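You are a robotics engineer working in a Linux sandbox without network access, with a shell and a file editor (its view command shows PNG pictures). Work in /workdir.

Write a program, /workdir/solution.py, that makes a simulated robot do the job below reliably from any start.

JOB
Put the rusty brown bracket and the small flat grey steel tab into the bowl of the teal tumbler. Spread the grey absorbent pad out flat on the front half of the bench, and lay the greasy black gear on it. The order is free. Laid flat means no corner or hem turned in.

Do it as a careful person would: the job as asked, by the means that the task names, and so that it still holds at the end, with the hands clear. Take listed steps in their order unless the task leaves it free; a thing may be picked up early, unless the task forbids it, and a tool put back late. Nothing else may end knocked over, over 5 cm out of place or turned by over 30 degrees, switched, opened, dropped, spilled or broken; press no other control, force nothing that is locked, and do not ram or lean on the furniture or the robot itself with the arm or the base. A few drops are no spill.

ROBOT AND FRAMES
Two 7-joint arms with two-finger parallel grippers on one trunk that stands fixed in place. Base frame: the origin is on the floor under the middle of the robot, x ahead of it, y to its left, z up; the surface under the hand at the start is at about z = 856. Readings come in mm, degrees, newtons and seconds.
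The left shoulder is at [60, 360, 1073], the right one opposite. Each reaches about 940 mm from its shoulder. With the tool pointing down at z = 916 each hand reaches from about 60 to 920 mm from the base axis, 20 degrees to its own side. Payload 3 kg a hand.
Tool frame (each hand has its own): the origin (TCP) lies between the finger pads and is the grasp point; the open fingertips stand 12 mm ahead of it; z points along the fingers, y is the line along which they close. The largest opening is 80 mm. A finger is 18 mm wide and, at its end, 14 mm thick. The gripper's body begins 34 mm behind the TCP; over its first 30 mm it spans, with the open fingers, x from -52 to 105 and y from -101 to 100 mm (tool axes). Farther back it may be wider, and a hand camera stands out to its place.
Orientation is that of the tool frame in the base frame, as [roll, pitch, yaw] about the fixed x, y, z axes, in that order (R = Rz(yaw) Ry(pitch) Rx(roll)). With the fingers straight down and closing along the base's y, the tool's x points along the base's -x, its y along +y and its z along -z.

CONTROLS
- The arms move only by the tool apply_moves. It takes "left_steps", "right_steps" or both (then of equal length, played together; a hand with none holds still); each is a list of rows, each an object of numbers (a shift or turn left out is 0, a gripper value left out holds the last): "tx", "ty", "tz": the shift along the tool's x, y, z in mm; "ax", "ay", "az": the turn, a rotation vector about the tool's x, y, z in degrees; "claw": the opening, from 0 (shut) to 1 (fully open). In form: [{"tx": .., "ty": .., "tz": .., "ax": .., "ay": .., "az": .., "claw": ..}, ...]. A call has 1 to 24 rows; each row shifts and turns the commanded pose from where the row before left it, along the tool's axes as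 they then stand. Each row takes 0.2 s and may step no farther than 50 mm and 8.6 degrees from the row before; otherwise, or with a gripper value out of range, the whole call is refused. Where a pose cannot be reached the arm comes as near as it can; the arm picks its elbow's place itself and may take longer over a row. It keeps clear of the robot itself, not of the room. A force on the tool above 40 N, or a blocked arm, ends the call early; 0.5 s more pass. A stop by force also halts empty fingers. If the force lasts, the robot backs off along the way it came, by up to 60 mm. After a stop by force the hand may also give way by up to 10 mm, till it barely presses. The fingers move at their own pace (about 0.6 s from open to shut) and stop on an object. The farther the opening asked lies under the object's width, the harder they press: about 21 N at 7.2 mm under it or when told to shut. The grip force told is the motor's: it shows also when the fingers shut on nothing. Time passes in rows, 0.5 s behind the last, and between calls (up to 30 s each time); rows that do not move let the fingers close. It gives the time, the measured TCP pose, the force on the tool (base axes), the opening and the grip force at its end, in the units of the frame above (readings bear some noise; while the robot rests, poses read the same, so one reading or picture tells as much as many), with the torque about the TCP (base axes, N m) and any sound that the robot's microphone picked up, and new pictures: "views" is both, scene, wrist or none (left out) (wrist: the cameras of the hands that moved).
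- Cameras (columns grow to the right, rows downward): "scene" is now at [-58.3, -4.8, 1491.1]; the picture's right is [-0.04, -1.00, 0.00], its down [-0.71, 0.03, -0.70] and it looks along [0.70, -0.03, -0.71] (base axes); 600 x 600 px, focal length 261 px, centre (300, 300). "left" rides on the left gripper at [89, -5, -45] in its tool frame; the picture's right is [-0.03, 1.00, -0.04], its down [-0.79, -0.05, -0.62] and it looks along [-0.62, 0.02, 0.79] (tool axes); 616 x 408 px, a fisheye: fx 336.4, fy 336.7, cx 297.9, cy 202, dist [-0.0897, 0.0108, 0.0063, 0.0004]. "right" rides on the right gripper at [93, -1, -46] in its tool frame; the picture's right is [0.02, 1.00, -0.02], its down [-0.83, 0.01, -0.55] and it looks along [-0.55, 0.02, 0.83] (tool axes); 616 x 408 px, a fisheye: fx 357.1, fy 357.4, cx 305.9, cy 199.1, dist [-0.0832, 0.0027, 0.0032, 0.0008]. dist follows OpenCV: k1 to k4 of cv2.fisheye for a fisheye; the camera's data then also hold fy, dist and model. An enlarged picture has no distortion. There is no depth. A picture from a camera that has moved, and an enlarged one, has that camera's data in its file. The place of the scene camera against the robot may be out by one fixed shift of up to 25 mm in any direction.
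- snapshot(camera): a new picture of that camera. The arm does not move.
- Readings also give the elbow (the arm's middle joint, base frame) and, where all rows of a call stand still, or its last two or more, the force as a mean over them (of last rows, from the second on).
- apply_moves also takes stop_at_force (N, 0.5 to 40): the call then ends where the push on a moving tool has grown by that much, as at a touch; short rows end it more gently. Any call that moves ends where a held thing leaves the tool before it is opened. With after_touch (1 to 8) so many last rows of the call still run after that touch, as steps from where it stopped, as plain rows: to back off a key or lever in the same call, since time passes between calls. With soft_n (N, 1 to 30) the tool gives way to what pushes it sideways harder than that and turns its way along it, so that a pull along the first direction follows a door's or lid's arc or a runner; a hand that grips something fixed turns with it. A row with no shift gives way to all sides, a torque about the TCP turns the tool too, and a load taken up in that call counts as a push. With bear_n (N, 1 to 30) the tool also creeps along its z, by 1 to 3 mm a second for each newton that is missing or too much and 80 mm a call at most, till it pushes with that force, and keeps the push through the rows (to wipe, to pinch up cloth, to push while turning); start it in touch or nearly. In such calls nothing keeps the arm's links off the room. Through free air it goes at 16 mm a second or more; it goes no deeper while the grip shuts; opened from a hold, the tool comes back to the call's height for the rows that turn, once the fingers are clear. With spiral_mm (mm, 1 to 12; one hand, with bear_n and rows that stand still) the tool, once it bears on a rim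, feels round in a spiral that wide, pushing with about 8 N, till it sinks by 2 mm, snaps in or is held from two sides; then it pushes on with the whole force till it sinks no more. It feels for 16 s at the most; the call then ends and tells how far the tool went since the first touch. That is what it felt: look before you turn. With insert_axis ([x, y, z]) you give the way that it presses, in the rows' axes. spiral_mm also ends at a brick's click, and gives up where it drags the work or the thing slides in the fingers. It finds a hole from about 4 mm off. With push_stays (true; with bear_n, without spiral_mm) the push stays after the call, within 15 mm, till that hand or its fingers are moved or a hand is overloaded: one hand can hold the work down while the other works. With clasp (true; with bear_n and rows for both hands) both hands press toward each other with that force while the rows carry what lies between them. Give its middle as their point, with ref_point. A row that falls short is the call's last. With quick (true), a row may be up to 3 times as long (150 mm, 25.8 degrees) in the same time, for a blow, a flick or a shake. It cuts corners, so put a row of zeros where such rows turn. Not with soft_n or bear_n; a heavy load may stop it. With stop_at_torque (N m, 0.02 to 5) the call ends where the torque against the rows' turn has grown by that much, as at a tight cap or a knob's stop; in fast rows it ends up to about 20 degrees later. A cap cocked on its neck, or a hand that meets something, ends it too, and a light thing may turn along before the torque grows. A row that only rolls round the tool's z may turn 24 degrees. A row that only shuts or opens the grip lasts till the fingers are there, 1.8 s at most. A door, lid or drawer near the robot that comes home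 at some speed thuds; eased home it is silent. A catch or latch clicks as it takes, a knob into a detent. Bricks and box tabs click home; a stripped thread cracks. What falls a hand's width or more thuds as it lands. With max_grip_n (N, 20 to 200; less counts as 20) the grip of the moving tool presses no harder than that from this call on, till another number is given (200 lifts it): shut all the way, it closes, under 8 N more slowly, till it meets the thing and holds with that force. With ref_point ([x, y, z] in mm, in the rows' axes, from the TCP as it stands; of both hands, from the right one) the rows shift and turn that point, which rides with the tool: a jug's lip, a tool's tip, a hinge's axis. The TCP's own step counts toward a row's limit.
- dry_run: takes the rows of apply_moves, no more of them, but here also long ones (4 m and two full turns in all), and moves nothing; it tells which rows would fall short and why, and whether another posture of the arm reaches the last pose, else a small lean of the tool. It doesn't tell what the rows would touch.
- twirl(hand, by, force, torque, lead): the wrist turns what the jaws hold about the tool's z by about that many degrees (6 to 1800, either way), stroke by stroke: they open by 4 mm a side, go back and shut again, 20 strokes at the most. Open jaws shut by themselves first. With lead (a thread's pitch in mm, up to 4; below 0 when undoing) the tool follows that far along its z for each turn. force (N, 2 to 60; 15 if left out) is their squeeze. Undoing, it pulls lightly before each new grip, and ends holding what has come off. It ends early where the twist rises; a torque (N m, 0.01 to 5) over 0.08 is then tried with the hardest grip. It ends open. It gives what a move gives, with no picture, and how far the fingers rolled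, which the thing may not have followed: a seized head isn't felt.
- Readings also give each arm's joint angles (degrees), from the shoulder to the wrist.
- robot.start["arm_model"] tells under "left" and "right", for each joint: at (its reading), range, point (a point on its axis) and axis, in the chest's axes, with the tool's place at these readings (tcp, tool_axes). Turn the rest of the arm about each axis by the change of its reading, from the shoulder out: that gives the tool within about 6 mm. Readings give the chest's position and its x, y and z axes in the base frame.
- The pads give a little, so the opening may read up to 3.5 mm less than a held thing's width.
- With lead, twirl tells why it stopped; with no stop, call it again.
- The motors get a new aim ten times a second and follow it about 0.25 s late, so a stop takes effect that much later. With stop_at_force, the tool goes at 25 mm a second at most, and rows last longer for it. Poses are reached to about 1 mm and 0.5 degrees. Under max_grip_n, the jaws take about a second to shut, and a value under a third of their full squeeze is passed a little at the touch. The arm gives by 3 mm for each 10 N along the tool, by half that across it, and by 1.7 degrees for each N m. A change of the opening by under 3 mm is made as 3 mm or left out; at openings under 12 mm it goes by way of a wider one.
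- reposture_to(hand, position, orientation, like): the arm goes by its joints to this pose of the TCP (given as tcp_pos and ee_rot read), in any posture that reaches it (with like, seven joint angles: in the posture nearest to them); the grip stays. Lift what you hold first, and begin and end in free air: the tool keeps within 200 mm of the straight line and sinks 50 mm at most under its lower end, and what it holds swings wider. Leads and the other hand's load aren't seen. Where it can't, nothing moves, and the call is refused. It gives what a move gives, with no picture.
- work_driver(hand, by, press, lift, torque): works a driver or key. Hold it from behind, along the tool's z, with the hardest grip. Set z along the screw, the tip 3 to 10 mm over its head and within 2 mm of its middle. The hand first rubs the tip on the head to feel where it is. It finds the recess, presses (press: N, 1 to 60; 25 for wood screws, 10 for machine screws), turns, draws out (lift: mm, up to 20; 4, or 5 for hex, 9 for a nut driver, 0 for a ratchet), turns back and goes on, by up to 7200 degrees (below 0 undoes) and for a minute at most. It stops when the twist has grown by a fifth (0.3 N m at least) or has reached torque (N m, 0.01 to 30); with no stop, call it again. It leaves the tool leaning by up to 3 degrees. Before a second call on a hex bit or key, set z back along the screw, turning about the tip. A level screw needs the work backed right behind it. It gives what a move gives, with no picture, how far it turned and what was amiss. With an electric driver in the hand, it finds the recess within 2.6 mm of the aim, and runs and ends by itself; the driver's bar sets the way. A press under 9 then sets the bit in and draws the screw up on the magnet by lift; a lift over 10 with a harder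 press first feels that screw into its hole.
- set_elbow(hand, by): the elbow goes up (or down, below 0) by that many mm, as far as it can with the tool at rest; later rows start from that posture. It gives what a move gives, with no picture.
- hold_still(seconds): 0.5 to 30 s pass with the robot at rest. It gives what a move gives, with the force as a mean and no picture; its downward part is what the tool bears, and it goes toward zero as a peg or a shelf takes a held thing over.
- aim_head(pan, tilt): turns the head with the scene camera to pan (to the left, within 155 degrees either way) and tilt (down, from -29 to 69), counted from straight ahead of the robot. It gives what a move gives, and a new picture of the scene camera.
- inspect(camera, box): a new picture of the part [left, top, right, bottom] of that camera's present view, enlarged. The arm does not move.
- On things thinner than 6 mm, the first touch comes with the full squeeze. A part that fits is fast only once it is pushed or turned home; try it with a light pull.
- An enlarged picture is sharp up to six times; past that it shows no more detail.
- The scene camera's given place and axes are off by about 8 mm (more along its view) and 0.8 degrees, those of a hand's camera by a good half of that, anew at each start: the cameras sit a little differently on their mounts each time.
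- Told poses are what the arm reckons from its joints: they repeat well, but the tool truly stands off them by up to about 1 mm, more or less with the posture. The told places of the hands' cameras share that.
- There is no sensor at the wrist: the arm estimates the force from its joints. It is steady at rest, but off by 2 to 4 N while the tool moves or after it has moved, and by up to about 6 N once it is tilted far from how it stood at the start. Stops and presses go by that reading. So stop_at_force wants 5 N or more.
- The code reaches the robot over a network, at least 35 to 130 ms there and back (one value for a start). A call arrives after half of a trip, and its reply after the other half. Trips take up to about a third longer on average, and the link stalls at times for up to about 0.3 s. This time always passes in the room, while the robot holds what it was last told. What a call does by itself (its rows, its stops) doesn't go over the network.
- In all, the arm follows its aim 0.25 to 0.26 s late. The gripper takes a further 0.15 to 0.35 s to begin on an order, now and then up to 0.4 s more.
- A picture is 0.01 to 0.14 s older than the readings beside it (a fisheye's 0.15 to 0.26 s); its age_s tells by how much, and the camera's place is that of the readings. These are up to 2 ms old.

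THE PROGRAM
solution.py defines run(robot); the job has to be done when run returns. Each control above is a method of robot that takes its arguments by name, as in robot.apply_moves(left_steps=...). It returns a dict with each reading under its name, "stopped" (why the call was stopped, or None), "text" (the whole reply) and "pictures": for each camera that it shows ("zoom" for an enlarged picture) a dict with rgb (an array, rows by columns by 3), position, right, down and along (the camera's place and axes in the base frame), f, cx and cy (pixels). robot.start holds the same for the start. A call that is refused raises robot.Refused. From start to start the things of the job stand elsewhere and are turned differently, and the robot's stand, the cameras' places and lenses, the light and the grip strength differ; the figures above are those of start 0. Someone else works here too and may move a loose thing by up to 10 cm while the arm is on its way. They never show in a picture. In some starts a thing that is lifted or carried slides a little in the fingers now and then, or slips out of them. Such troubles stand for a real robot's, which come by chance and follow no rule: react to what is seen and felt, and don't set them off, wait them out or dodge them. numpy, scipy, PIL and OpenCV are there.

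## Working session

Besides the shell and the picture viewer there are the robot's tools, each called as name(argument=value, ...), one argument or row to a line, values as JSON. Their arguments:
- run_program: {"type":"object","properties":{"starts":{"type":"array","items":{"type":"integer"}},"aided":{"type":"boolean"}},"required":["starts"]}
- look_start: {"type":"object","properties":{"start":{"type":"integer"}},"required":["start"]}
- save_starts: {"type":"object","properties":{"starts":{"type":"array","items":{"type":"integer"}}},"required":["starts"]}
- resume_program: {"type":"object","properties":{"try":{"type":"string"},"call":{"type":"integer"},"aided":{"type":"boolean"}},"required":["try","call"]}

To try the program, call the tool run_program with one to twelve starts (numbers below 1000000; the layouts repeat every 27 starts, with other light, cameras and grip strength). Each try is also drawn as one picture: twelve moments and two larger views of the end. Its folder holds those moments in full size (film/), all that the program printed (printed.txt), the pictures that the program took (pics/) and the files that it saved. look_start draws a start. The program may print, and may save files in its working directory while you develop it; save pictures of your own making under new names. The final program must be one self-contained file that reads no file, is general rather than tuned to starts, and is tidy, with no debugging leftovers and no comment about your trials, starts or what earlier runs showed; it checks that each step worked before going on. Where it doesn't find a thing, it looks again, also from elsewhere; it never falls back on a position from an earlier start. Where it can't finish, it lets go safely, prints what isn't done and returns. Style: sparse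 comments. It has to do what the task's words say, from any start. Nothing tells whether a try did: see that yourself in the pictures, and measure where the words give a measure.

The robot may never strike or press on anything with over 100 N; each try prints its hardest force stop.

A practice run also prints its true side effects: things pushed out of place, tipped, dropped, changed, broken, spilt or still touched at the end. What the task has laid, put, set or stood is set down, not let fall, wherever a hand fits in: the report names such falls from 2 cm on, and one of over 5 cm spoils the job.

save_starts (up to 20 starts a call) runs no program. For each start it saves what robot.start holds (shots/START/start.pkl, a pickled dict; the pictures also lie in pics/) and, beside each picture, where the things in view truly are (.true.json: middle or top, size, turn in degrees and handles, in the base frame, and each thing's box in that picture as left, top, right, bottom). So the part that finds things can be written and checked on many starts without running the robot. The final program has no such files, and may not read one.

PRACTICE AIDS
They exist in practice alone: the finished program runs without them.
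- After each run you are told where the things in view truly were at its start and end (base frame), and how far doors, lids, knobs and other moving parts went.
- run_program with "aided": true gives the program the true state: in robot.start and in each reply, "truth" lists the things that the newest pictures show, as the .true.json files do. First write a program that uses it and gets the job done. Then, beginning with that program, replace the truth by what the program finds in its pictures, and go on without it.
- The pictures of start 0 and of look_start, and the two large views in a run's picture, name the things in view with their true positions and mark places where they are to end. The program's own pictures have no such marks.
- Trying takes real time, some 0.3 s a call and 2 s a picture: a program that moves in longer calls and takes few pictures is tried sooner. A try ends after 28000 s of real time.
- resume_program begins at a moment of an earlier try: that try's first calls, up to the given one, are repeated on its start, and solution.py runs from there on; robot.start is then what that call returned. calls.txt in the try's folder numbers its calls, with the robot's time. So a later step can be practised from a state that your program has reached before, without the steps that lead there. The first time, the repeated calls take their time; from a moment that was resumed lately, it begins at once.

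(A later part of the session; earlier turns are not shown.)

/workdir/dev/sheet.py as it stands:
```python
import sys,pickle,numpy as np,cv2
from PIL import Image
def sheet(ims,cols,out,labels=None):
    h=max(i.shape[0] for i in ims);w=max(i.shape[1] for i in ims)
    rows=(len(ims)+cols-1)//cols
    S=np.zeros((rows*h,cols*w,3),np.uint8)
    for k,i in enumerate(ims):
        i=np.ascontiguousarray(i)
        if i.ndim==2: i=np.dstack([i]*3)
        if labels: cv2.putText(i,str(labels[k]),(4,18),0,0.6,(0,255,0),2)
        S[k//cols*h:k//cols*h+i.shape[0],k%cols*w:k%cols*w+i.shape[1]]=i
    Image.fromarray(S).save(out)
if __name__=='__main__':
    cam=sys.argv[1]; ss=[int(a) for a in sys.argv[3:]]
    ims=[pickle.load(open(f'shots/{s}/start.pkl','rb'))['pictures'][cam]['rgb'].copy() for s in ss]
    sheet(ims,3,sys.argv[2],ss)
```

```bash
cd /workdir; ls -la . dev dev/src runs; cat dev/build.sh; cat dev/src/10_head.py dev/src/20_view.py
```

```text
.:
total 36
drwxr-xr-x  7 agent agent 4096 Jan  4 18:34 .
drwxr-xr-x 22 root  root  4096 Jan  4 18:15 ..
drwxr-xr-x  3 agent agent 4096 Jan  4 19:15 dev
drwxr-xr-x  2 agent agent 4096 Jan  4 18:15 pics
drwxr-xr-x  7 agent agent 4096 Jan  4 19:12 runs
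drwxr-xr-x 62 agent agent 4096 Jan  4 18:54 shots
-rw-r--r--  1 agent agent 4916 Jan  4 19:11 solution.py
drwxr-xr-x  3 agent agent 4096 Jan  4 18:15 start0

dev:
total 1392
drwxr-xr-x 3 agent agent    4096 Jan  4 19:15 .
drwxr-xr-x 7 agent agent    4096 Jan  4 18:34 ..
-rw-r--r-- 1 agent agent 1333188 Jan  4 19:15 a.png
-rwxr-xr-x 1 agent agent      58 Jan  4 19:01 build.sh
-rw-r--r-- 1 agent agent    2042 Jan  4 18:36 lib.py
-rw-r--r-- 1 agent agent     409 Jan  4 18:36 mk.py
-rw-r--r-- 1 agent agent     733 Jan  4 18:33 sheet.py
-rw-r--r-- 1 agent agent   15515 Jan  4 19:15 sol.py
drwxr-xr-x 2 agent agent    4096 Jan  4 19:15 src
-rw-r--r-- 1 agent agent     554 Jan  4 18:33 summ.py
-rw-r--r-- 1 agent agent     510 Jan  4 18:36 t1.py
-rw-r--r-- 1 agent agent    1111 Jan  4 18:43 t2.py
-rw-r--r-- 1 agent agent    1361 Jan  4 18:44 t3.py
-rw-r--r-- 1 agent agent     882 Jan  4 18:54 t4.py
-rw-r--r-- 1 agent agent    1463 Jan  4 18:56 t5.py
-rw-r--r-- 1 agent agent     905 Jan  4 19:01 t6.py
-rw-r--r-- 1 agent agent    1492 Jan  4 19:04 t7.py
-rw-r--r-- 1 agent agent     764 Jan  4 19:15 t8.py
-rw-r--r-- 1 agent agent    1091 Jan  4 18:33 truth.py
-rw-r--r-- 1 agent agent    2040 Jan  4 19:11 xbase.py

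dev/src:
total 32
drwxr-xr-x 2 agent agent 4096 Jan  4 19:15 .
drwxr-xr-x 3 agent agent 4096 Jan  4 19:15 ..
-rw-r--r-- 1 agent agent 2603 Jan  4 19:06 10_head.py
-rw-r--r-- 1 agent agent 5055 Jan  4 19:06 20_view.py
-rw-r--r-- 1 agent agent 3438 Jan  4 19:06 30_room.py
-rw-r--r-- 1 agent agent 4419 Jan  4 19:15 50_arm.py

runs:
total 28
drwxr-xr-x 7 agent agent 4096 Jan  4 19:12 .
drwxr-xr-x 7 agent agent 4096 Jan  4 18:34 ..
drwxr-xr-x 3 agent agent 4096 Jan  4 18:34 003_start23
drwxr-xr-x 4 agent agent 4096 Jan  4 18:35 004_start0
drwxr-xr-x 4 agent agent 4096 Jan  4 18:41 005_start0
drwxr-xr-x 4 agent agent 4096 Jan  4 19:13 007_start0
drwxr-xr-x 4 agent agent 4096 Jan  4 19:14 007_start8
#!/bin/sh
cat /workdir/dev/src/*.py > /workdir/dev/sol.py
"""Bracket and tab into the tumbler's bowl; pad flat on the bench's front half, gear on the pad.

Lengths are in mm and angles in degrees. The bench frame has its origin in the middle of the
top's front edge: u runs toward the wall, v to the left. A tool pose is [x, y, z, yaw, lean]:
fingers down, leaning toward the direction yaw, with the hand camera on the opposite side.
"""
import itertools

import cv2
import numpy as np
from scipy.optimize import least_squares, minimize
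from scipy.spatial.transform import Rotation

HANDS = ('left', 'right')
BENCH_DEPTH, BENCH_LENGTH, BENCH_ROUGH_Z = 600, 1100, 860
BOWL_ON_BENCH = (470, 300)
BOWL_RADIUS, BOWL_WALL = 135, 10
BOWL_FOOT, BOWL_FILL, BOWL_RIM = 165, 195, 250
FINGERTIP, FULL_OPENING = 12, 80
UP = np.array([0., 0., 1.])

# Fixed furniture, as boxes (lowest corner, highest corner) in the bench frame.
FURNITURE = {
    'tumbler': ((348, 165, 0), (595, 435, 125)),
    'buttons': ((330, 318, 30), (350, 412, 70)),
    'shelf': ((440, -800, 530), (700, 650, 850)),
    'wall': ((620, -3000, -900), (900, 3000, 2000)),
    'cabinet': ((-110, 730, -200), (700, 1800, 600)),
    'washer': ((20, -1500, -900), (700, -620, 80)),
}


class Trouble(Exception):
    """A step did not work out."""


def wrap(angle, period=360):
    return (angle + period / 2) % period - period / 2


def heading(angle):
    return np.array([np.cos(np.radians(angle)), np.sin(np.radians(angle)), 0.])


def bearing(vector):
    return np.degrees(np.arctan2(vector[1], vector[0]))


def turn(angle):
    return np.column_stack([heading(angle), heading(angle + 90), UP])


def apart(a, b):
    return np.hypot(a[0] - b[0], a[1] - b[1])


def box_corners(low, high):
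    return np.array(list(itertools.product(*zip(low, high))), float)


class Frame:
    """A place and a turn about the vertical."""

    def __init__(self, origin, yaw=0.):
        self.origin, self.yaw, self.axes = np.array(origin, float), float(yaw), turn(yaw)

    def world(self, points):
        return self.origin + np.asarray(points, float) @ self.axes.T

    def local(self, points):
        return (np.asarray(points, float) - self.origin) @ self.axes

    def grid(self, u_range, v_range, step, height=0.):
        u, v = np.meshgrid(np.arange(*u_range, step), np.arange(*v_range, step), indexing='ij')
        return self.world(np.stack([u, v, np.full(u.shape, height)], -1))


def on_bench(bench, points, inset=0.):
    local = bench.local(points)
    return ((np.abs(local[..., 0] - BENCH_DEPTH / 2) < BENCH_DEPTH / 2 - inset)
            & (np.abs(local[..., 1]) < BENCH_LENGTH / 2 - inset))


# ---------------------------------------------------------------- pictures

def colour_cast(rgb):
    pixels = cv2.blur(rgb, (3, 3)).reshape(-1, 3).astype(np.float32)
    low, high = pixels.min(1), pixels.max(1)
    greys = pixels[(low > 30) & (high < 235) & (low > 0.6 * high)]
    return np.median(greys / greys.mean(1, keepdims=True), 0)


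class View:
    """A white-balanced picture with its camera."""

    def __init__(self, picture, cast, hand=None):
        self.hand = hand
        self.rgb = picture['rgb'].astype(np.float32) / cast
        self.centre = np.array([picture['cx'], picture['cy']]) - 0.5
        self.focal = np.array([picture['f'], picture.get('fy', picture['f'])])
        self.dist = picture['dist'] if picture.get('model') == 'fisheye' else None
        axes = Rotation.from_matrix(np.column_stack([picture[k] for k in ('right', 'down', 'along')]))
        self.told = np.array(picture['position'], float), axes.as_matrix()
        self.position, self.axes = self.told
        self.clear = np.ones(self.rgb.shape[:2], np.uint8)
        if self.dist is not None:
            rows, columns = np.indices(self.clear.shape)
            self.clear[np.hypot(columns - self.centre[0], rows - self.centre[1]) > 325] = 0
        red, green, blue = cv2.split(cv2.GaussianBlur(self.rgb, (0, 0), 0.8))
        self.grey = (red + green + blue) / 3
        self.redness = (red - green) / (red + green + 8)
        self.yellowness = (green - blue) / (green + blue + 8)

    def correct(self, error):
        """Applies a mounting error: a shift and a turn in the camera's own axes."""
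        position, axes = self.told
        self.position = position + axes @ error[:3]
        self.axes = axes @ Rotation.from_rotvec(error[3:], degrees=True).as_matrix()

    def _bend(self, angle):
        return np.polyval([*self.dist[::-1], 1], np.minimum(angle, 1.4) ** 2)

    def project(self, points):
        local = (np.asarray(points, float) - self.position) @ self.axes
        if self.dist is None:
            scale = 1 / np.maximum(local[..., 2], 1e-3)
        else:
            radius = np.hypot(local[..., 0], local[..., 1]) + 1e-9
            angle = np.arctan2(radius, local[..., 2])
            scale = angle * self._bend(angle) / radius
        return self.centre + self.focal * local[..., :2] * scale[..., None]

    def rays(self, pixels):
        flat = (np.asarray(pixels, float) - self.centre) / self.focal
        radius = np.linalg.norm(flat, axis=-1, keepdims=True) + 1e-9
        angle = np.arctan(radius)
        if self.dist is not None:
            for _ in range(8):
                angle = radius / self._bend(angle)
        return np.concatenate([flat / radius * np.sin(angle), np.cos(angle)], -1) @ self.axes.T

    def on_level(self, pixels, z):
        rays = self.rays(pixels)
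        return self.position + rays * (z - self.position[2]) / np.minimum(rays[..., 2:], -1e-3)

    def sample(self, image, grid):
        """The image at a grid of points, and where that grid is in clear view."""
        pixels = self.project(grid).astype(np.float32)
        values = cv2.remap(image, pixels, None, cv2.INTER_LINEAR, borderMode=cv2.BORDER_REPLICATE)
        return values, cv2.remap(self.clear, pixels, None, cv2.INTER_NEAREST) > 0

    def hide(self, origin, axes, boxes):
        """Marks the pixels that look at any of these boxes, given in a frame of their own."""
        height, width = self.clear.shape
        rays = self.rays(np.stack(np.meshgrid(np.arange(1.5, width, 4), np.arange(1.5, height, 4)), -1))
        rays, eye = rays @ axes + 1e-9, (self.position - origin) @ axes
        hit = np.zeros(rays.shape[:2], bool)
        for box in boxes:
            spans = (np.array(box) - eye)[:, None, None] / rays
            hit |= np.maximum(spans.min(0).max(2), 0) < spans.max(0).min(2)
        self.clear[cv2.resize(hit.astype(np.uint8), (width, height)) > 0] = 0

    def hide_gripper(self, tcp, axes, opening):
        half = opening / 2
        finger = np.array([((-14, half - 10, -12), (14, half + 24, 19)),
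                           ((-15, half - 4, -40), (15, half + 44, -4))])
        self.hide(tcp, axes, [*finger, *finger * [1, -1, 1], ((-25, -110, -45), (25, 110, -27))])

    def yellow(self):
        return (self.yellowness > 0.27) & (self.redness > 0) & (self.redness < 0.45 * self.yellowness)

    def teal(self):
        return (self.redness < -0.14) & (np.abs(self.yellowness + 0.01) < 0.08)

    def rusty(self):
        return ((self.redness > 0.14) & (self.yellowness > 0)
                & (self.yellowness < 1.5 * self.redness) & (self.clear > 0))

    def purple(self):
        return (self.yellowness < -0.14) & (self.redness > 0.02) & (self.grey > 25)


def blobs(mask, least):
    """The pixels (column, row) of each connected patch, the largest first."""
    _, labels, stats, _ = cv2.connectedComponentsWithStats(mask.astype(np.uint8))
    areas = stats[1:, cv2.CC_STAT_AREA]
    return [np.argwhere(labels == i + 1)[:, ::-1] for i in np.argsort(-areas) if areas[i] >= least]
```

```bash
cd /workdir; cat dev/src/30_room.py dev/src/50_arm.py; cat dev/lib.py dev/truth.py
```

```text
# ---------------------------------------------------------------- the workplace

def bowl_pixels(view, bench_z):
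    """The yellow patch that sits on a teal body, or None."""
    teal = view.teal().astype(np.float32)
    best, best_share = None, 0.15
    for pixels in blobs(view.yellow(), 400):
        middle = view.on_level((pixels.min(0) + pixels.max(0)) / 2, bench_z + BOWL_FILL)
        under = Frame(middle).grid((-150, 150), (-150, 150), 10, 50 - BOWL_FILL)
        values, seen = view.sample(teal, under)
        if (values * seen).mean() > best_share:
            best, best_share = pixels, (values * seen).mean()
    return best


def find_bowl(views, bench_z):
    """The bowl's axis at bench level: the rays along its outline graze a cylinder."""
    heights = np.linspace(BOWL_FOOT, BOWL_RIM, 10) + bench_z
    crossings, guesses = [], []
    for view in views:
        pixels = bowl_pixels(view, bench_z)
        if pixels is None:
            continue
        hull = cv2.convexHull(pixels.astype(np.int32))[:, 0]
        free = cv2.erode(view.clear, np.ones((7, 7), np.uint8), borderValue=0)
        hull = hull[free[hull[:, 1], hull[:, 0]] > 0]
        crossings.append(np.stack([view.on_level(hull, z)[:, :2] for z in heights], 1))
        guesses.append(view.on_level((pixels.min(0) + pixels.max(0)) / 2, heights.mean())[:2])
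    if sum(map(len, crossings)) < 12:
        return None
    crossings = np.concatenate(crossings)

    def misses(centre):
        return np.linalg.norm(crossings - centre, axis=2).min(1) - BOWL_RADIUS

    centre = least_squares(misses, np.median(guesses, 0), loss='soft_l1', f_scale=3).x
    return np.array([*centre, bench_z]) if np.median(np.abs(misses(centre))) < 30 else None


def edge_score(views, bench, reach, step):
    """How well the top's outline fits, for each shift of the bench along u and along v."""
    shifts = np.arange(-reach, reach + step, step)
    across = np.arange(-reach - step, reach + 2 * step, step)
    scores = np.zeros((2, len(shifts)))
    edges = [(0, u, np.arange(-BENCH_LENGTH / 2, BENCH_LENGTH / 2, 4)) for u in (0, BENCH_DEPTH)]
    edges += [(1, v, np.arange(0, BENCH_DEPTH, 4)) for v in (-BENCH_LENGTH / 2, BENCH_LENGTH / 2)]
    for view, (axis, place, along) in itertools.product(views, edges):
        points = np.zeros((len(across), len(along), 3))
        points[..., axis], points[..., 1 - axis] = place + across[:, None], along
        values, seen = view.sample(view.rgb, bench.world(points))
        values = np.log(values + 10)
        change = np.clip(values[2:] - values[:-2], -0.25, 0.25) * (seen[2:] & seen[:-2])[..., None]
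        pieces = np.median(change.reshape(len(shifts), -1, 25, 3), 2)
        scores[axis] += np.linalg.norm(pieces, axis=2).sum(1)
    return shifts, cv2.GaussianBlur(scores, (5, 1), 0.8)


def fit_bench(views, guesses, reach, step):
    best, best_score = None, -1
    for guess in guesses:
        shifts, scores = edge_score(views, guess, reach, step)
        if scores.max(1).sum() > best_score:
            best_score = scores.max(1).sum()
            best = Frame(guess.world([*shifts[scores.argmax(1)], 0]), guess.yaw)
    return best


def find_bench(views, bowl, yaws, reach, step):
    """Searches for the top's edges round the tumbler, which is bolted to it."""
    guesses = [Frame(bowl - turn(yaw) @ [*BOWL_ON_BENCH, 0], yaw) for yaw in yaws]
    return fit_bench(views, guesses, reach, step)


# ---------------------------------------------------------------- arms and clearances

def tool_axes(pose):
    c, s = np.cos(np.radians(pose[4])), np.sin(np.radians(pose[4]))
    return turn(pose[3]) @ np.array([[-c, 0, s], [0, 1, 0], [-s, 0, -c]])


def raised(pose, by):
    return pose + [0, 0, by, 0, 0]


def steps_between(a, b, step):
    count = max(1, np.linalg.norm(b[:3] - a[:3]) / step, np.linalg.norm(b[3:] - a[3:]) / 8)
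    return np.linspace(a, b, int(np.ceil(count)) + 1)[1:]


def balls(xs, ys, zs, radius):
    return np.array([(*centre, radius) for centre in itertools.product(xs, ys, zs)], float)


# The hand with its flange and camera, as balls (x, y, z, radius) in the tool frame.
HAND_BALLS = np.concatenate([
    balls([0], np.linspace(-84, 84, 15), [-54], 21),
    balls([-8, 8], np.linspace(-80, 80, 7), [-84, -110], 25),
    balls([0], [-62, 0, 62], [-132], 40),
    balls([0], [0], [-140, -175, -210, -238], 50),
    balls([44], [0], [-96], 14), balls([62], [0], [-85], 14), balls([80], [0], [-74], 14),
    balls([102], [0], [-62], 30)])


def finger_balls(opening):
    half = opening / 2
    return np.concatenate([balls([-3, 3], [-half - 7, half + 7], [4, -6], 8),
                           balls([0], [-half - 20, half + 20], [-22], 14)])


def box_distance(points, low, high):
    beyond = np.maximum(np.subtract(low, points), np.subtract(points, high))
    return np.linalg.norm(np.maximum(beyond, 0), axis=-1) + np.minimum(beyond.max(-1), 0)


def tube_distance(points, foot, radii, heights):
    offset = points - foot
    section = np.stack([np.hypot(offset[:, 0], offset[:, 1]), offset[:, 2]], -1)
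    return box_distance(section, (radii[0], heights[0]), (radii[1], heights[1]))


class Arm:
    """One arm's kinematics, to foresee where its links go while the tool follows a path."""

    def __init__(self, model, chest):
        self.at, self.limits = np.array(model['at']), np.array(model['range'])
        self.points, self.tcp = np.array(model['point']) + chest, np.array(model['tcp']) + chest
        self.axes = np.array(model['axis']) / np.linalg.norm(model['axis'], axis=1, keepdims=True)
        self.tool = np.array(model['tool_axes']).T
        self.shoulder = self.points[0]

    def chain(self, joints):
        turns = Rotation.from_rotvec(self.axes * np.radians(joints - self.at)[:, None]).as_matrix()
        spin, shift, points, axes = np.eye(3), np.zeros(3), [], []
        for point, axis, local in zip(self.points, self.axes, turns):
            points.append(spin @ point + shift)
            axes.append(spin @ axis)
            spin = spin @ local
            shift = points[-1] - spin @ point
        return spin @ self.tcp + shift, spin @ self.tool, np.array(points), np.array(axes)

    def solve(self, joints, pose):
        """The nearest joint angles for a nearby pose, or None where it is out of reach."""
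        wanted = tool_axes(pose)
        for _ in range(8):
            tcp, tool, points, axes = self.chain(joints)
            twist = wanted @ tool.T
            error = np.r_[(pose[:3] - tcp) / 1000, (twist - twist.T)[[2, 0, 1], [1, 2, 0]] / 2]
            if np.abs(error).max() < 3e-4:
                inside = np.all((joints > self.limits[:, 0] + 3) & (joints < self.limits[:, 1] - 3))
                return joints if inside and joints[3] > 36 else None
            jacobian = np.hstack([np.cross(axes, tcp - points) / 1000, axes]).T
            joints = joints + np.degrees(
                jacobian.T @ np.linalg.solve(jacobian @ jacobian.T + 1e-5 * np.eye(6), error))
        return None

    def body(self, joints):
        """Balls round the links, and balls round the hand."""
        tcp, tool, points, axes = self.chain(joints)
        shoulder, upper, elbow, wrist = points[[0, 2, 3, 4]]
        forearm = axes[4] * np.sign(axes[4] @ (elbow - wrist))
        links = [(*shoulder + (upper - shoulder) * t, 85) for t in (0.3, 0.65)]
        links += [(*elbow + axes[3] * side, 75) for side in (-50, 50)]
        links += [(*wrist + forearm * back, 68) for back in (200, 260, 320)]
        links += [(*wrist + forearm * back + axes[5] * side, 58)
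                  for back in (0, 70, 140) for side in (back / 3 - 72, 0, 72 - back / 3)]
        return np.array(links), np.column_stack([tcp + HAND_BALLS[:, :3] @ tool.T, HAND_BALLS[:, 3]])

    def facing(self, point):
        return bearing(point[:2] - self.shoulder[:2])


import json,pickle,numpy as np,cv2,sys
from PIL import Image
sys.path.insert(0,'/workdir/dev')
from truth import truth
from sheet import sheet
def loadpic(f):
    d=json.load(open(f[:-4]+'.json')); d={k:(np.array(v) if isinstance(v,list) else v) for k,v in d.items()}
    d['rgb']=np.array(Image.open(f).convert('RGB')); return d
def start(s): return pickle.load(open(f'/workdir/shots/{s}/start.pkl','rb'))
def project(p,P):
    Q=(np.asarray(P,float)-p['position'])@np.array([p['right'],p['down'],p['along']]).T
    x,y,z=Q[...,0],Q[...,1],Q[...,2]
    if p.get('model')=='fisheye':
        r=np.hypot(x,y)+1e-9; t=np.arctan2(r,z); k=p['dist']; t2=t*t
        s=t*(1+t2*(k[0]+t2*(k[1]+t2*(k[2]+t2*k[3]))))/r
    else: s=1/np.maximum(z,1e-6)
    return np.stack([p['cx']+p['f']*x*s,p['cy']+p.get('fy',p['f'])*y*s],-1)
def ray(p,uv):
    uv=np.asarray(uv,float); x=(uv[...,0]-p['cx'])/p['f']; y=(uv[...,1]-p['cy'])/p.get('fy',p['f'])
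    if p.get('model')=='fisheye':
        r=np.hypot(x,y)+1e-9;t=r.copy();k=p['dist']
        for _ in range(20):
            t2=t*t;t=r/(1+t2*(k[0]+t2*(k[1]+t2*(k[2]+t2*k[3]))))
        d=np.stack([x/r*np.sin(t),y/r*np.sin(t),np.cos(t)],-1)
    else: d=np.stack([x,y,np.ones_like(x)],-1)
    d=d@np.array([p['right'],p['down'],p['along']]); return d/np.linalg.norm(d,axis=-1,keepdims=True)
def frame(s):
    T=truth(s%27);b=T['cleaning bench'];o=np.array(b['top']);w=np.array(T['tumbler bowl']['top'])-o
    a=np.arctan2(w[1],w[0])-np.arctan2(300,310)
    return o,np.array([[np.cos(a),-np.sin(a),0],[np.sin(a),np.cos(a),0],[0,0,1]])
def ortho(p,o,R,u=(-250,520),v=(-650,650),z=0,res=1.0):
    U,V=np.meshgrid(np.arange(u[1],u[0],-res),np.arange(v[1],v[0],-res),indexing='ij')
    P=o+np.stack([U,V,np.full_like(U,z)],-1)@R.T
    m=(project(p,P)-.5).astype(np.float32)
    return cv2.remap(p['rgb'],m[...,0],m[...,1],cv2.INTER_LINEAR)
def tri(obs):
    A=np.zeros((3,3));b=np.zeros(3)
    for p,uv in obs:
        d=ray(p,uv);M=np.eye(3)-np.outer(d,d);A+=M;b+=M@p['position']
    return np.linalg.solve(A,b)
import json,pickle,numpy as np
def truth(s):
    T={}
    for c in ('scene','left','right'):
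        for t in json.load(open(f'/workdir/shots/{s}/pics/000_{c}.true.json'))['things']:
            if t['name']=='tumbler bowl' and 'top' not in t: continue
            T[t['name']]=t
    return T
if __name__=='__main__':
  for s in range(27):
    T=truth(s); b=T['cleaning bench']; a=np.radians(b['yaw']+90); o=np.array(b['top'])
    R=np.array([[np.cos(a),np.sin(a),0],[-np.sin(a),np.cos(a),0],[0,0,1]])
    f=lambda p:(R@(np.array(p)-o)).round().astype(int).tolist()
    print(s,o.astype(int),int(b['yaw']+90),'pad',f(T['absorbent pad']['centre'])[:2],'bowl',f(T['tumbler bowl']['top']) if 'tumbler bowl' in T else None,'tab',f(T['burred tab']['centre'])[:2],'br',f(T['rusty bracket']['centre'])[:2],'gear',f(T['greasy gear']['centre'])[:2], 'jug' ,f(T['degreaser jug']['centre']) if 'degreaser jug' in T else '')
    if s in(0,7):print([f(c) for c in T['absorbent pad']['corners']])
    for n in T:
        if 'jar' in n and s in (0,1): print(n,f(T[n]['centre']),T[n]['foot_top_z'][0]-o[2])
```

```bash
cd /workdir; cat dev/xbase.py; cat solution.py | tail -150; cat dev/t6.py; cat dev/mk.py
```

```text
import numpy as np, pickle
from scipy.spatial.transform import Rotation as Rot
np.set_printoptions(precision=1,suppress=True,linewidth=200)
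DOWN=np.diag([-1.,1,-1])
def ori(yaw,tilt=0,az=0):
    a=np.radians(az)
    return Rot.from_rotvec(np.radians(tilt)*np.array([np.sin(a),-np.cos(a),0])).as_matrix()@Rot.from_euler('z',yaw,degrees=True).as_matrix()@DOWN
class X:
    def __init__(s,robot): s.robot=robot; s.r=robot.start; s.log=[]
    def T(s,n):
        for t in s.r['truth']:
            if t['name']==n and 'moves' not in t: return t
    def pose(s,h): return np.array(s.r[h+'_tcp_pos']),Rot.from_euler('xyz',s.r[h+'_ee_rot'],degrees=True).as_matrix()
    def show(s,h,tag=''):
        r=s.r; print(tag,r['time_s'],h,r[h+'_tcp_pos'],r[h+'_ee_rot'],'F',r[h+'_contact_force'],'M',r[h+'_moment'],'w',r[h+'_gripper_width'],r[h+'_gripper_force'],'q',r[h+'_joint angles'],[l[:70] for l in r['text'].split('\n') if not l.startswith(('left','right','chest','head','time'))])
    def call(s,h,rows,tag='',**k):
        q0=s.r[h+'_joint angles']
        s.r=s.robot.apply_moves(**{h+'_steps':rows},**k); s.show(h,tag)
        s.log.append((h,q0,rows,s.r[h+'_joint angles'],s.r[h+'_tcp_pos'],s.r[h+'_ee_rot'],s.r['stopped'],k)); pickle.dump(s.log,open('log.pkl','wb'))
    def go(s,h,p,R=None,step=45,tag='',claw=None,**k):
        p0,R0=s.pose(h); R=R0 if R is None else R; p=np.array(p,float)
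        w=Rot.from_matrix(R0.T@R).as_rotvec(degrees=True)
        n=int(max(1,np.ceil(np.linalg.norm(p-p0)/step),np.ceil(np.linalg.norm(w)/8)))
        rows=[];Rc=R0
        for i in range(n):
            t=Rc.T@(p-p0)/n; row=dict(zip(('tx','ty','tz','ax','ay','az'),map(float,[*t,*(w/n)])))
            if claw is not None: row['claw']=claw
            rows.append(row);Rc=Rc@Rot.from_rotvec(w/n,degrees=True).as_matrix()
        for i in range(0,n,24):
            s.call(h,rows[i:i+24],tag,**k)
            if s.r['stopped']:break
    def by(s,h,d,**k): s.go(h,s.pose(h)[0]+d,**k)
    def grip(s,h,c,**k): s.call(h,[{'claw':c},{},{}],'grip',**k)
import numpy as np, pickle
from scipy.spatial.transform import Rotation as Rot
np.set_printoptions(precision=1,suppress=True,linewidth=200)
DOWN=np.diag([-1.,1,-1])
def ori(yaw,tilt=0,az=0):
    a=np.radians(az)
    return Rot.from_rotvec(np.radians(tilt)*np.array([np.sin(a),-np.cos(a),0])).as_matrix()@Rot.from_euler('z',yaw,degrees=True).as_matrix()@DOWN
class X:
    def __init__(s,robot): s.robot=robot; s.r=robot.start; s.log=[]
    def T(s,n):
        for t in s.r['truth']:
            if t['name']==n and 'moves' not in t: return t
    def pose(s,h): return np.array(s.r[h+'_tcp_pos']),Rot.from_euler('xyz',s.r[h+'_ee_rot'],degrees=True).as_matrix()
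    def show(s,h,tag=''):
        r=s.r; print(tag,r['time_s'],h,r[h+'_tcp_pos'],r[h+'_ee_rot'],'F',r[h+'_contact_force'],'M',r[h+'_moment'],'w',r[h+'_gripper_width'],r[h+'_gripper_force'],'q',r[h+'_joint angles'],[l[:70] for l in r['text'].split('\n') if not l.startswith(('left','right','chest','head','time'))])
    def call(s,h,rows,tag='',**k):
        q0=s.r[h+'_joint angles']
        s.r=s.robot.apply_moves(**{h+'_steps':rows},**k); s.show(h,tag)
        s.log.append((h,q0,rows,s.r[h+'_joint angles'],s.r[h+'_tcp_pos'],s.r[h+'_ee_rot'],s.r['stopped'],k)); pickle.dump(s.log,open('log.pkl','wb'))
    def go(s,h,p,R=None,step=45,tag='',claw=None,**k):
        p0,R0=s.pose(h); R=R0 if R is None else R; p=np.array(p,float)
        w=Rot.from_matrix(R0.T@R).as_rotvec(degrees=True)
        n=int(max(1,np.ceil(np.linalg.norm(p-p0)/step),np.ceil(np.linalg.norm(w)/8)))
        rows=[];Rc=R0
        for i in range(n):
            t=Rc.T@(p-p0)/n; row=dict(zip(('tx','ty','tz','ax','ay','az'),map(float,[*t,*(w/n)])))
            if claw is not None: row['claw']=claw
            rows.append(row);Rc=Rc@Rot.from_rotvec(w/n,degrees=True).as_matrix()
        for i in range(0,n,24):
            s.call(h,rows[i:i+24],tag,**k)
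            if s.r['stopped']:break
    def by(s,h,d,**k): s.go(h,s.pose(h)[0]+d,**k)
    def grip(s,h,c,**k): s.call(h,[{'claw':c},{},{}],'grip',**k)
def run(robot):
    x=X(robot); b=x.T('cleaning bench'); o=np.array(b['top']); a=b['yaw']+90
    B=Rot.from_euler('z',a,degrees=True).as_matrix(); W=lambda u,v,z:o+B@[u,v,z]
    tab=x.T('burred tab');br=x.T('rusty bracket');z=o[2];C=np.array(x.T('tumbler bowl')['top']);C[2]=z
    h='left';az=np.degrees(np.arctan2(C[1]-360,C[0]-60));hd=lambda a:np.array([np.cos(np.radians(a)),np.sin(np.radians(a)),0]);e=hd(az)
    x.go('right',[380,-400,1380])
    if o[0]<550:
        x.go(h,[420,0,1400],ori(-90));x.r=robot.aim_head(pan=0,tilt=5);robot.inspect(camera='scene',box=[190,140,410,360]);x.show(h)
        x.go(h,[420,0,1400],ori(0));robot.inspect(camera='scene',box=[190,140,410,360])
        x.go(h,C-e*220+[0,0,310],ori(az,15,az),claw=.4)
        for t,r in((15,40),(15,70),(25,70),(25,50),(32,70),(32,85),(25,85)):
            x.go(h,C-e*r+[0,0,290],ori(az,t,az));x.go(h,C-e*r+[0,0,195],step=4,stop_at_force=6,tag=f'probe {t} {r}')
            print('   RESULT',t,r,x.pose(h)[0][2]-z);x.go(h,C-e*r+[0,0,290])
        return
    c=np.array(tab['centre']);y=tab['yaw'];R=ori(y)
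    x.go(h,c+[0,0,200],R); x.go(h,c+[0,0,25],R,claw=0)
    x.go(h,c+[0,0,0],R,step=2,stop_at_force=6,tag='touch')
    x.go(h,x.pose(h)[0]+[-60,0,0],ori(y+20),step=10,bear_n=6,views='wrist');print(x.T('burred tab'))
    x.by(h,[0,0,40],views='wrist');tab=x.T('burred tab');print(tab);c=np.array(tab['centre']);y=tab['yaw']
    R=ori(y,15,y);c=c-hd(y)*3
    x.go(h,c+[0,0,30],R,claw=.7);x.grip(h,.7);x.go(h,c+[0,0,0],R,step=2,stop_at_force=6,tag='touch')
    x.grip(h,0); x.by(h,[0,0,40],step=20,views='wrist');print(x.T('burred tab'))
    x.by(h,[0,0,-45],step=3,stop_at_force=6);x.grip(h,.7);x.by(h,[0,0,30],views='wrist')
    tab=x.T('burred tab');c=np.array(tab['centre']);y=tab['yaw'];R=ori(y)
    x.go(h,c+[0,0,30],R);x.go(h,c+[0,0,0],R,step=2,stop_at_force=6,tag='touch');x.grip(h,0); x.by(h,[0,0,60],step=20)
    x.go(h,C-e*250+[0,0,295],ori(az,28,az));x.go(h,C-e*72+[0,0,295],step=20,views='wrist')
    x.go(h,C-e*72+[0,0,195],step=4,stop_at_force=6,tag='place',views='both');print(x.T('burred tab'))
    x.grip(h,.6);x.go(h,C-e*72+[0,0,295],views='wrist');print(x.T('burred tab'));x.go(h,C-e*250+[0,0,295])
    Rb=Rot.from_euler('z',br['yaw'],degrees=True).as_matrix();c=np.array(br['centre'])+Rb@[0,-18,10];R=ori(br['yaw']-40)
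    x.go(h,c+[0,0,100],R,claw=.8,views='wrist');x.go(h,c,R,step=4,stop_at_force=6);x.grip(h,0,views='wrist');print(x.T('rusty bracket'));x.by(h,[0,0,60],step=20,views='wrist');print(x.T('rusty bracket'))
    n=hd(az+90)
    x.go(h,C-e*250+n*36+[0,0,315],ori(az,33,az));x.go(h,C-e*72+n*36+[0,0,315],step=20,views='wrist')
    x.go(h,C-e*72+n*36+[0,0,195],step=5,stop_at_force=6,tag='place',views='both');print(x.T('rusty bracket'))
    x.grip(h,.35);x.go(h,C-e*72+n*36+[0,0,315],views='wrist');print(x.T('rusty bracket'));x.go(h,C-e*250+[0,0,315],views='wrist')
import lib,os,time
from sol import *
np.set_printoptions(precision=1,suppress=True,linewidth=200)
S=sorted(int(s) for s in os.listdir('/workdir/shots'));E=[]
for s in S:
    d=lib.start(s);o,R=lib.frame(s);T=Frame(o+R@[-160,0,0],bearing(R[:,0]));t=time.time()
    V=[View(p,colour_cast(p['rgb']),c) for c,p in d['pictures'].items()]
    for v in V[1:]: v.hide_gripper(np.array(d[v.hand+'_tcp_pos']),Rotation.from_euler('xyz',d[v.hand+'_ee_rot'],degrees=True).as_matrix(),80)
    bs=[find_bowl([v],860) for v in V];b=find_bowl(V,860)
    B=find_bench(V,b,np.arange(-70,71,2),48,4)
    e=[*(T.local(b)[:2]-[470,300]),*T.local(B.world([300,0,0]))[:2]-[300,0],B.yaw-T.yaw];E.append(e)
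    if s<12 or np.abs(e).max()>18 or abs(e[4])>2: print(s,[None if x is None else (T.local(x)[:2]-[470,300]).round().tolist() for x in bs],np.array(e),round(time.time()-t,1))
print(np.mean(E,0),np.std(E,0),np.abs(E).max(0))
import sys,glob,numpy as np,cv2,os
from PIL import Image
sys.path.insert(0,'/workdir/dev')
from sheet import sheet
cols=int(sys.argv[1]);w=int(sys.argv[2]);fs=sys.argv[3:]
ims=[]
for f in fs:
    i=np.array(Image.open(f).convert('RGB')); k=w/max(i.shape[:2])
    ims.append(cv2.resize(i,None,fx=k,fy=k,interpolation=cv2.INTER_AREA))
sheet(ims,cols,'/workdir/dev/a.png',[os.path.basename(f)[:-4] for f in fs])
```

```bash
cd /workdir; ls runs/*/ runs/*/pics | head -220; cat shots/0/pics/000_scene.true.json | head -150
```

```text
runs/003_start23/:
pics

runs/003_start23/pics:
000_left.json
000_left.png
000_right.json
000_right.png
000_scene.json
000_scene.png

runs/004_start0/:
calls.txt
film
film.png
pics
printed.txt
solution.py

runs/004_start0/pics:
000_left.json
000_left.png
000_right.json
000_right.png
000_scene.json
000_scene.png
001_zoom.json
001_zoom.png
002_zoom.json
002_zoom.png
003_zoom.json
003_zoom.png
004_zoom.json
004_zoom.png
005_zoom.json
005_zoom.png
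006_zoom.json
006_zoom.png
007_zoom.json
007_zoom.png
008_zoom.json
008_zoom.png
011_left.json
011_left.png
012_scene.json
012_scene.png
013_scene.json
013_scene.png
014_scene.json
014_scene.png

runs/005_start0/:
calls.txt
film
film.png
log.pkl
pics
printed.txt
solution.py

runs/005_start0/pics:
000_left.json
000_left.png
000_right.json
000_right.png
000_scene.json
000_scene.png
002_left.json
002_left.png
003_left.json
003_left.png
006_left.json
006_left.png
009_left.json
009_left.png
011_left.json
011_left.png
011_scene.json
011_scene.png
014_left.json
014_left.png
014_scene.json
014_scene.png
015_left.json
015_left.png
015_scene.json
015_scene.png
017_left.json
017_left.png
020_left.json
020_left.png
024_left.json
024_left.png
027_left.json
027_left.png
027_scene.json
027_scene.png
028_left.json
028_left.png
028_scene.json
028_scene.png
030_left.json
030_left.png
033_right.json
033_right.png
034_right.json
034_right.png
036_right.json
036_right.png
036_scene.json
036_scene.png
037_right.json
037_right.png
037_scene.json
037_scene.png
038_right.json
038_right.png
038_scene.json
038_scene.png
039_right.json
039_right.png
039_scene.json
039_scene.png
040_right.json
040_right.png
040_scene.json
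040_scene.png
041_right.json
041_right.png
041_scene.json
041_scene.png
042_right.json
042_right.png
046_right.json
046_right.png
053_right.json
053_right.png
053_scene.json
053_scene.png

runs/007_start0/:
calls.txt
film
film.png
log.pkl
pics
printed.txt
solution.py

runs/007_start0/pics:
000_left.json
000_left.png
000_right.json
000_right.png
000_scene.json
000_scene.png
003_scene.json
003_scene.png
004_zoom.json
004_zoom.png
006_zoom.json
006_zoom.png

runs/007_start8/:
calls.txt
film
film.png
log.pkl
pics
printed.txt
solution.py

runs/007_start8/pics:
000_left.json
000_left.png
000_right.json
000_right.png
000_scene.json
000_scene.png
006_left.json
006_left.png
007_left.json
007_left.png
014_left.json
014_left.png
018_left.json
018_left.png
025_left.json
025_left.png
027_left.json
027_left.png
027_scene.json
027_scene.png
029_left.json
029_left.png
032_left.json
032_left.png
036_left.json
036_left.png
037_left.json
037_left.png
040_left.json
040_left.png
041_left.json
041_left.png
041_scene.json
041_scene.png
043_left.json
043_left.png
044_left.json
044_left.png
{"time_s": 0.0, "things": [{"name": "rusty bracket", "centre": [415.0, 104.0, 876.0], "size": [50.0, 40.0, 40.0], "yaw": 5.0, "tilt": 0, "foot_top_z": [856.0, 896.0], "box": [251, 319, 265, 342]}, {"name": "tumbler bowl", "top": [798.0, 284.0, 1051.0], "size": [160.0, 160.0], "yaw": -84.0}, {"name": "burred tab", "centre": [416.0, 338.0, 858.0], "size": [50.0, 30.0, 3.0], "yaw": 141.0, "tilt": 0, "foot_top_z": [856.0, 859.0], "box": [167, 329, 188, 345]}, {"name": "absorbent pad", "centre": [793.0, 14.0, 858.0], "corners": [[688.0, -76.0, 857.0], [904.0, -74.0, 857.0], [903.0, 101.0, 857.0], [687.0, 100.0, 857.0]], "top_z": 867.0, "own_corners": [[904.0, -74.0, 857.0], [903.0, 101.0, 857.0], [687.0, 100.0, 857.0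], [688.0, -76.0, 857.0]], "lies_open": 1.0, "box": [263, 239, 312, 275]}, {"name": "cleaning bench", "top": [520.0, -45.0, 856.0], "size": [1020.0, 260.0], "yaw": -84.0}, {"name": "greasy gear", "centre": [481.0, -368.0, 870.0], "size": [72.0, 72.0, 28.0], "yaw": -115.0, "tilt": 0, "foot_top_z": [856.0, 884.0], "box": [397, 302, 422, 321]}, {"name": "tack jar", "centre": [873.0, 141.0, 1480.0], "size": [87.0, 87.0, 127.0], "yaw": -87.0, "tilt": 0, "foot_top_z": [1416.0, 1543.0], "box": [205, 0, 248, 67]}]}
```

View /workdir/start0/pics/000_scene.png

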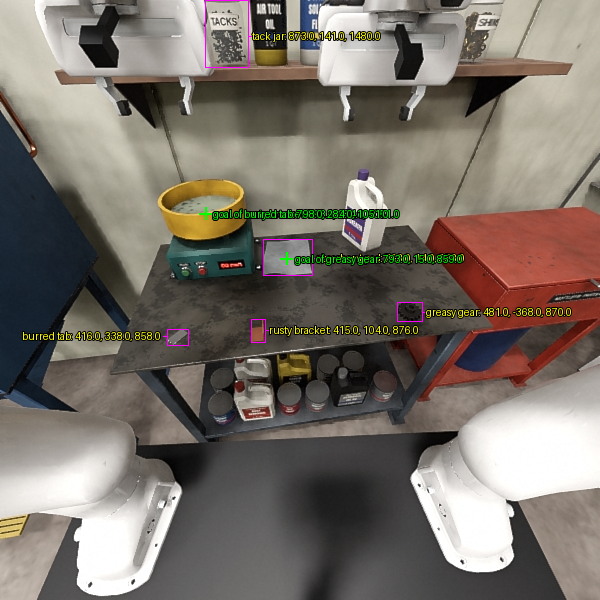

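View /workdir/start0/pics/000_left.png

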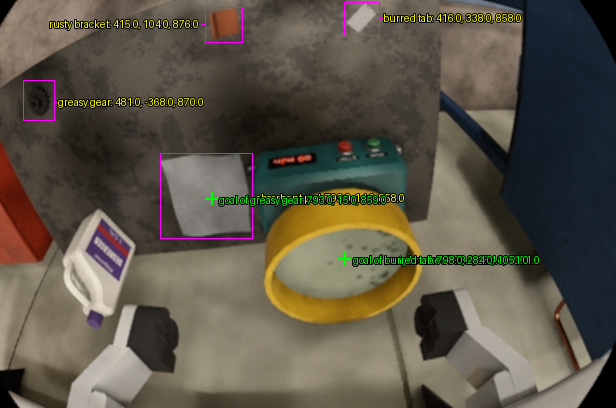

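```bash
cd /workdir/dev; python mk.py 4 480 ../runs/005_start0/pics/{002,003,006,009,014,017,020,024,030}_left.png ../runs/005_start0/pics/{033,034,038,041,042,046,053}_right.png
```

```text
(no output)
```

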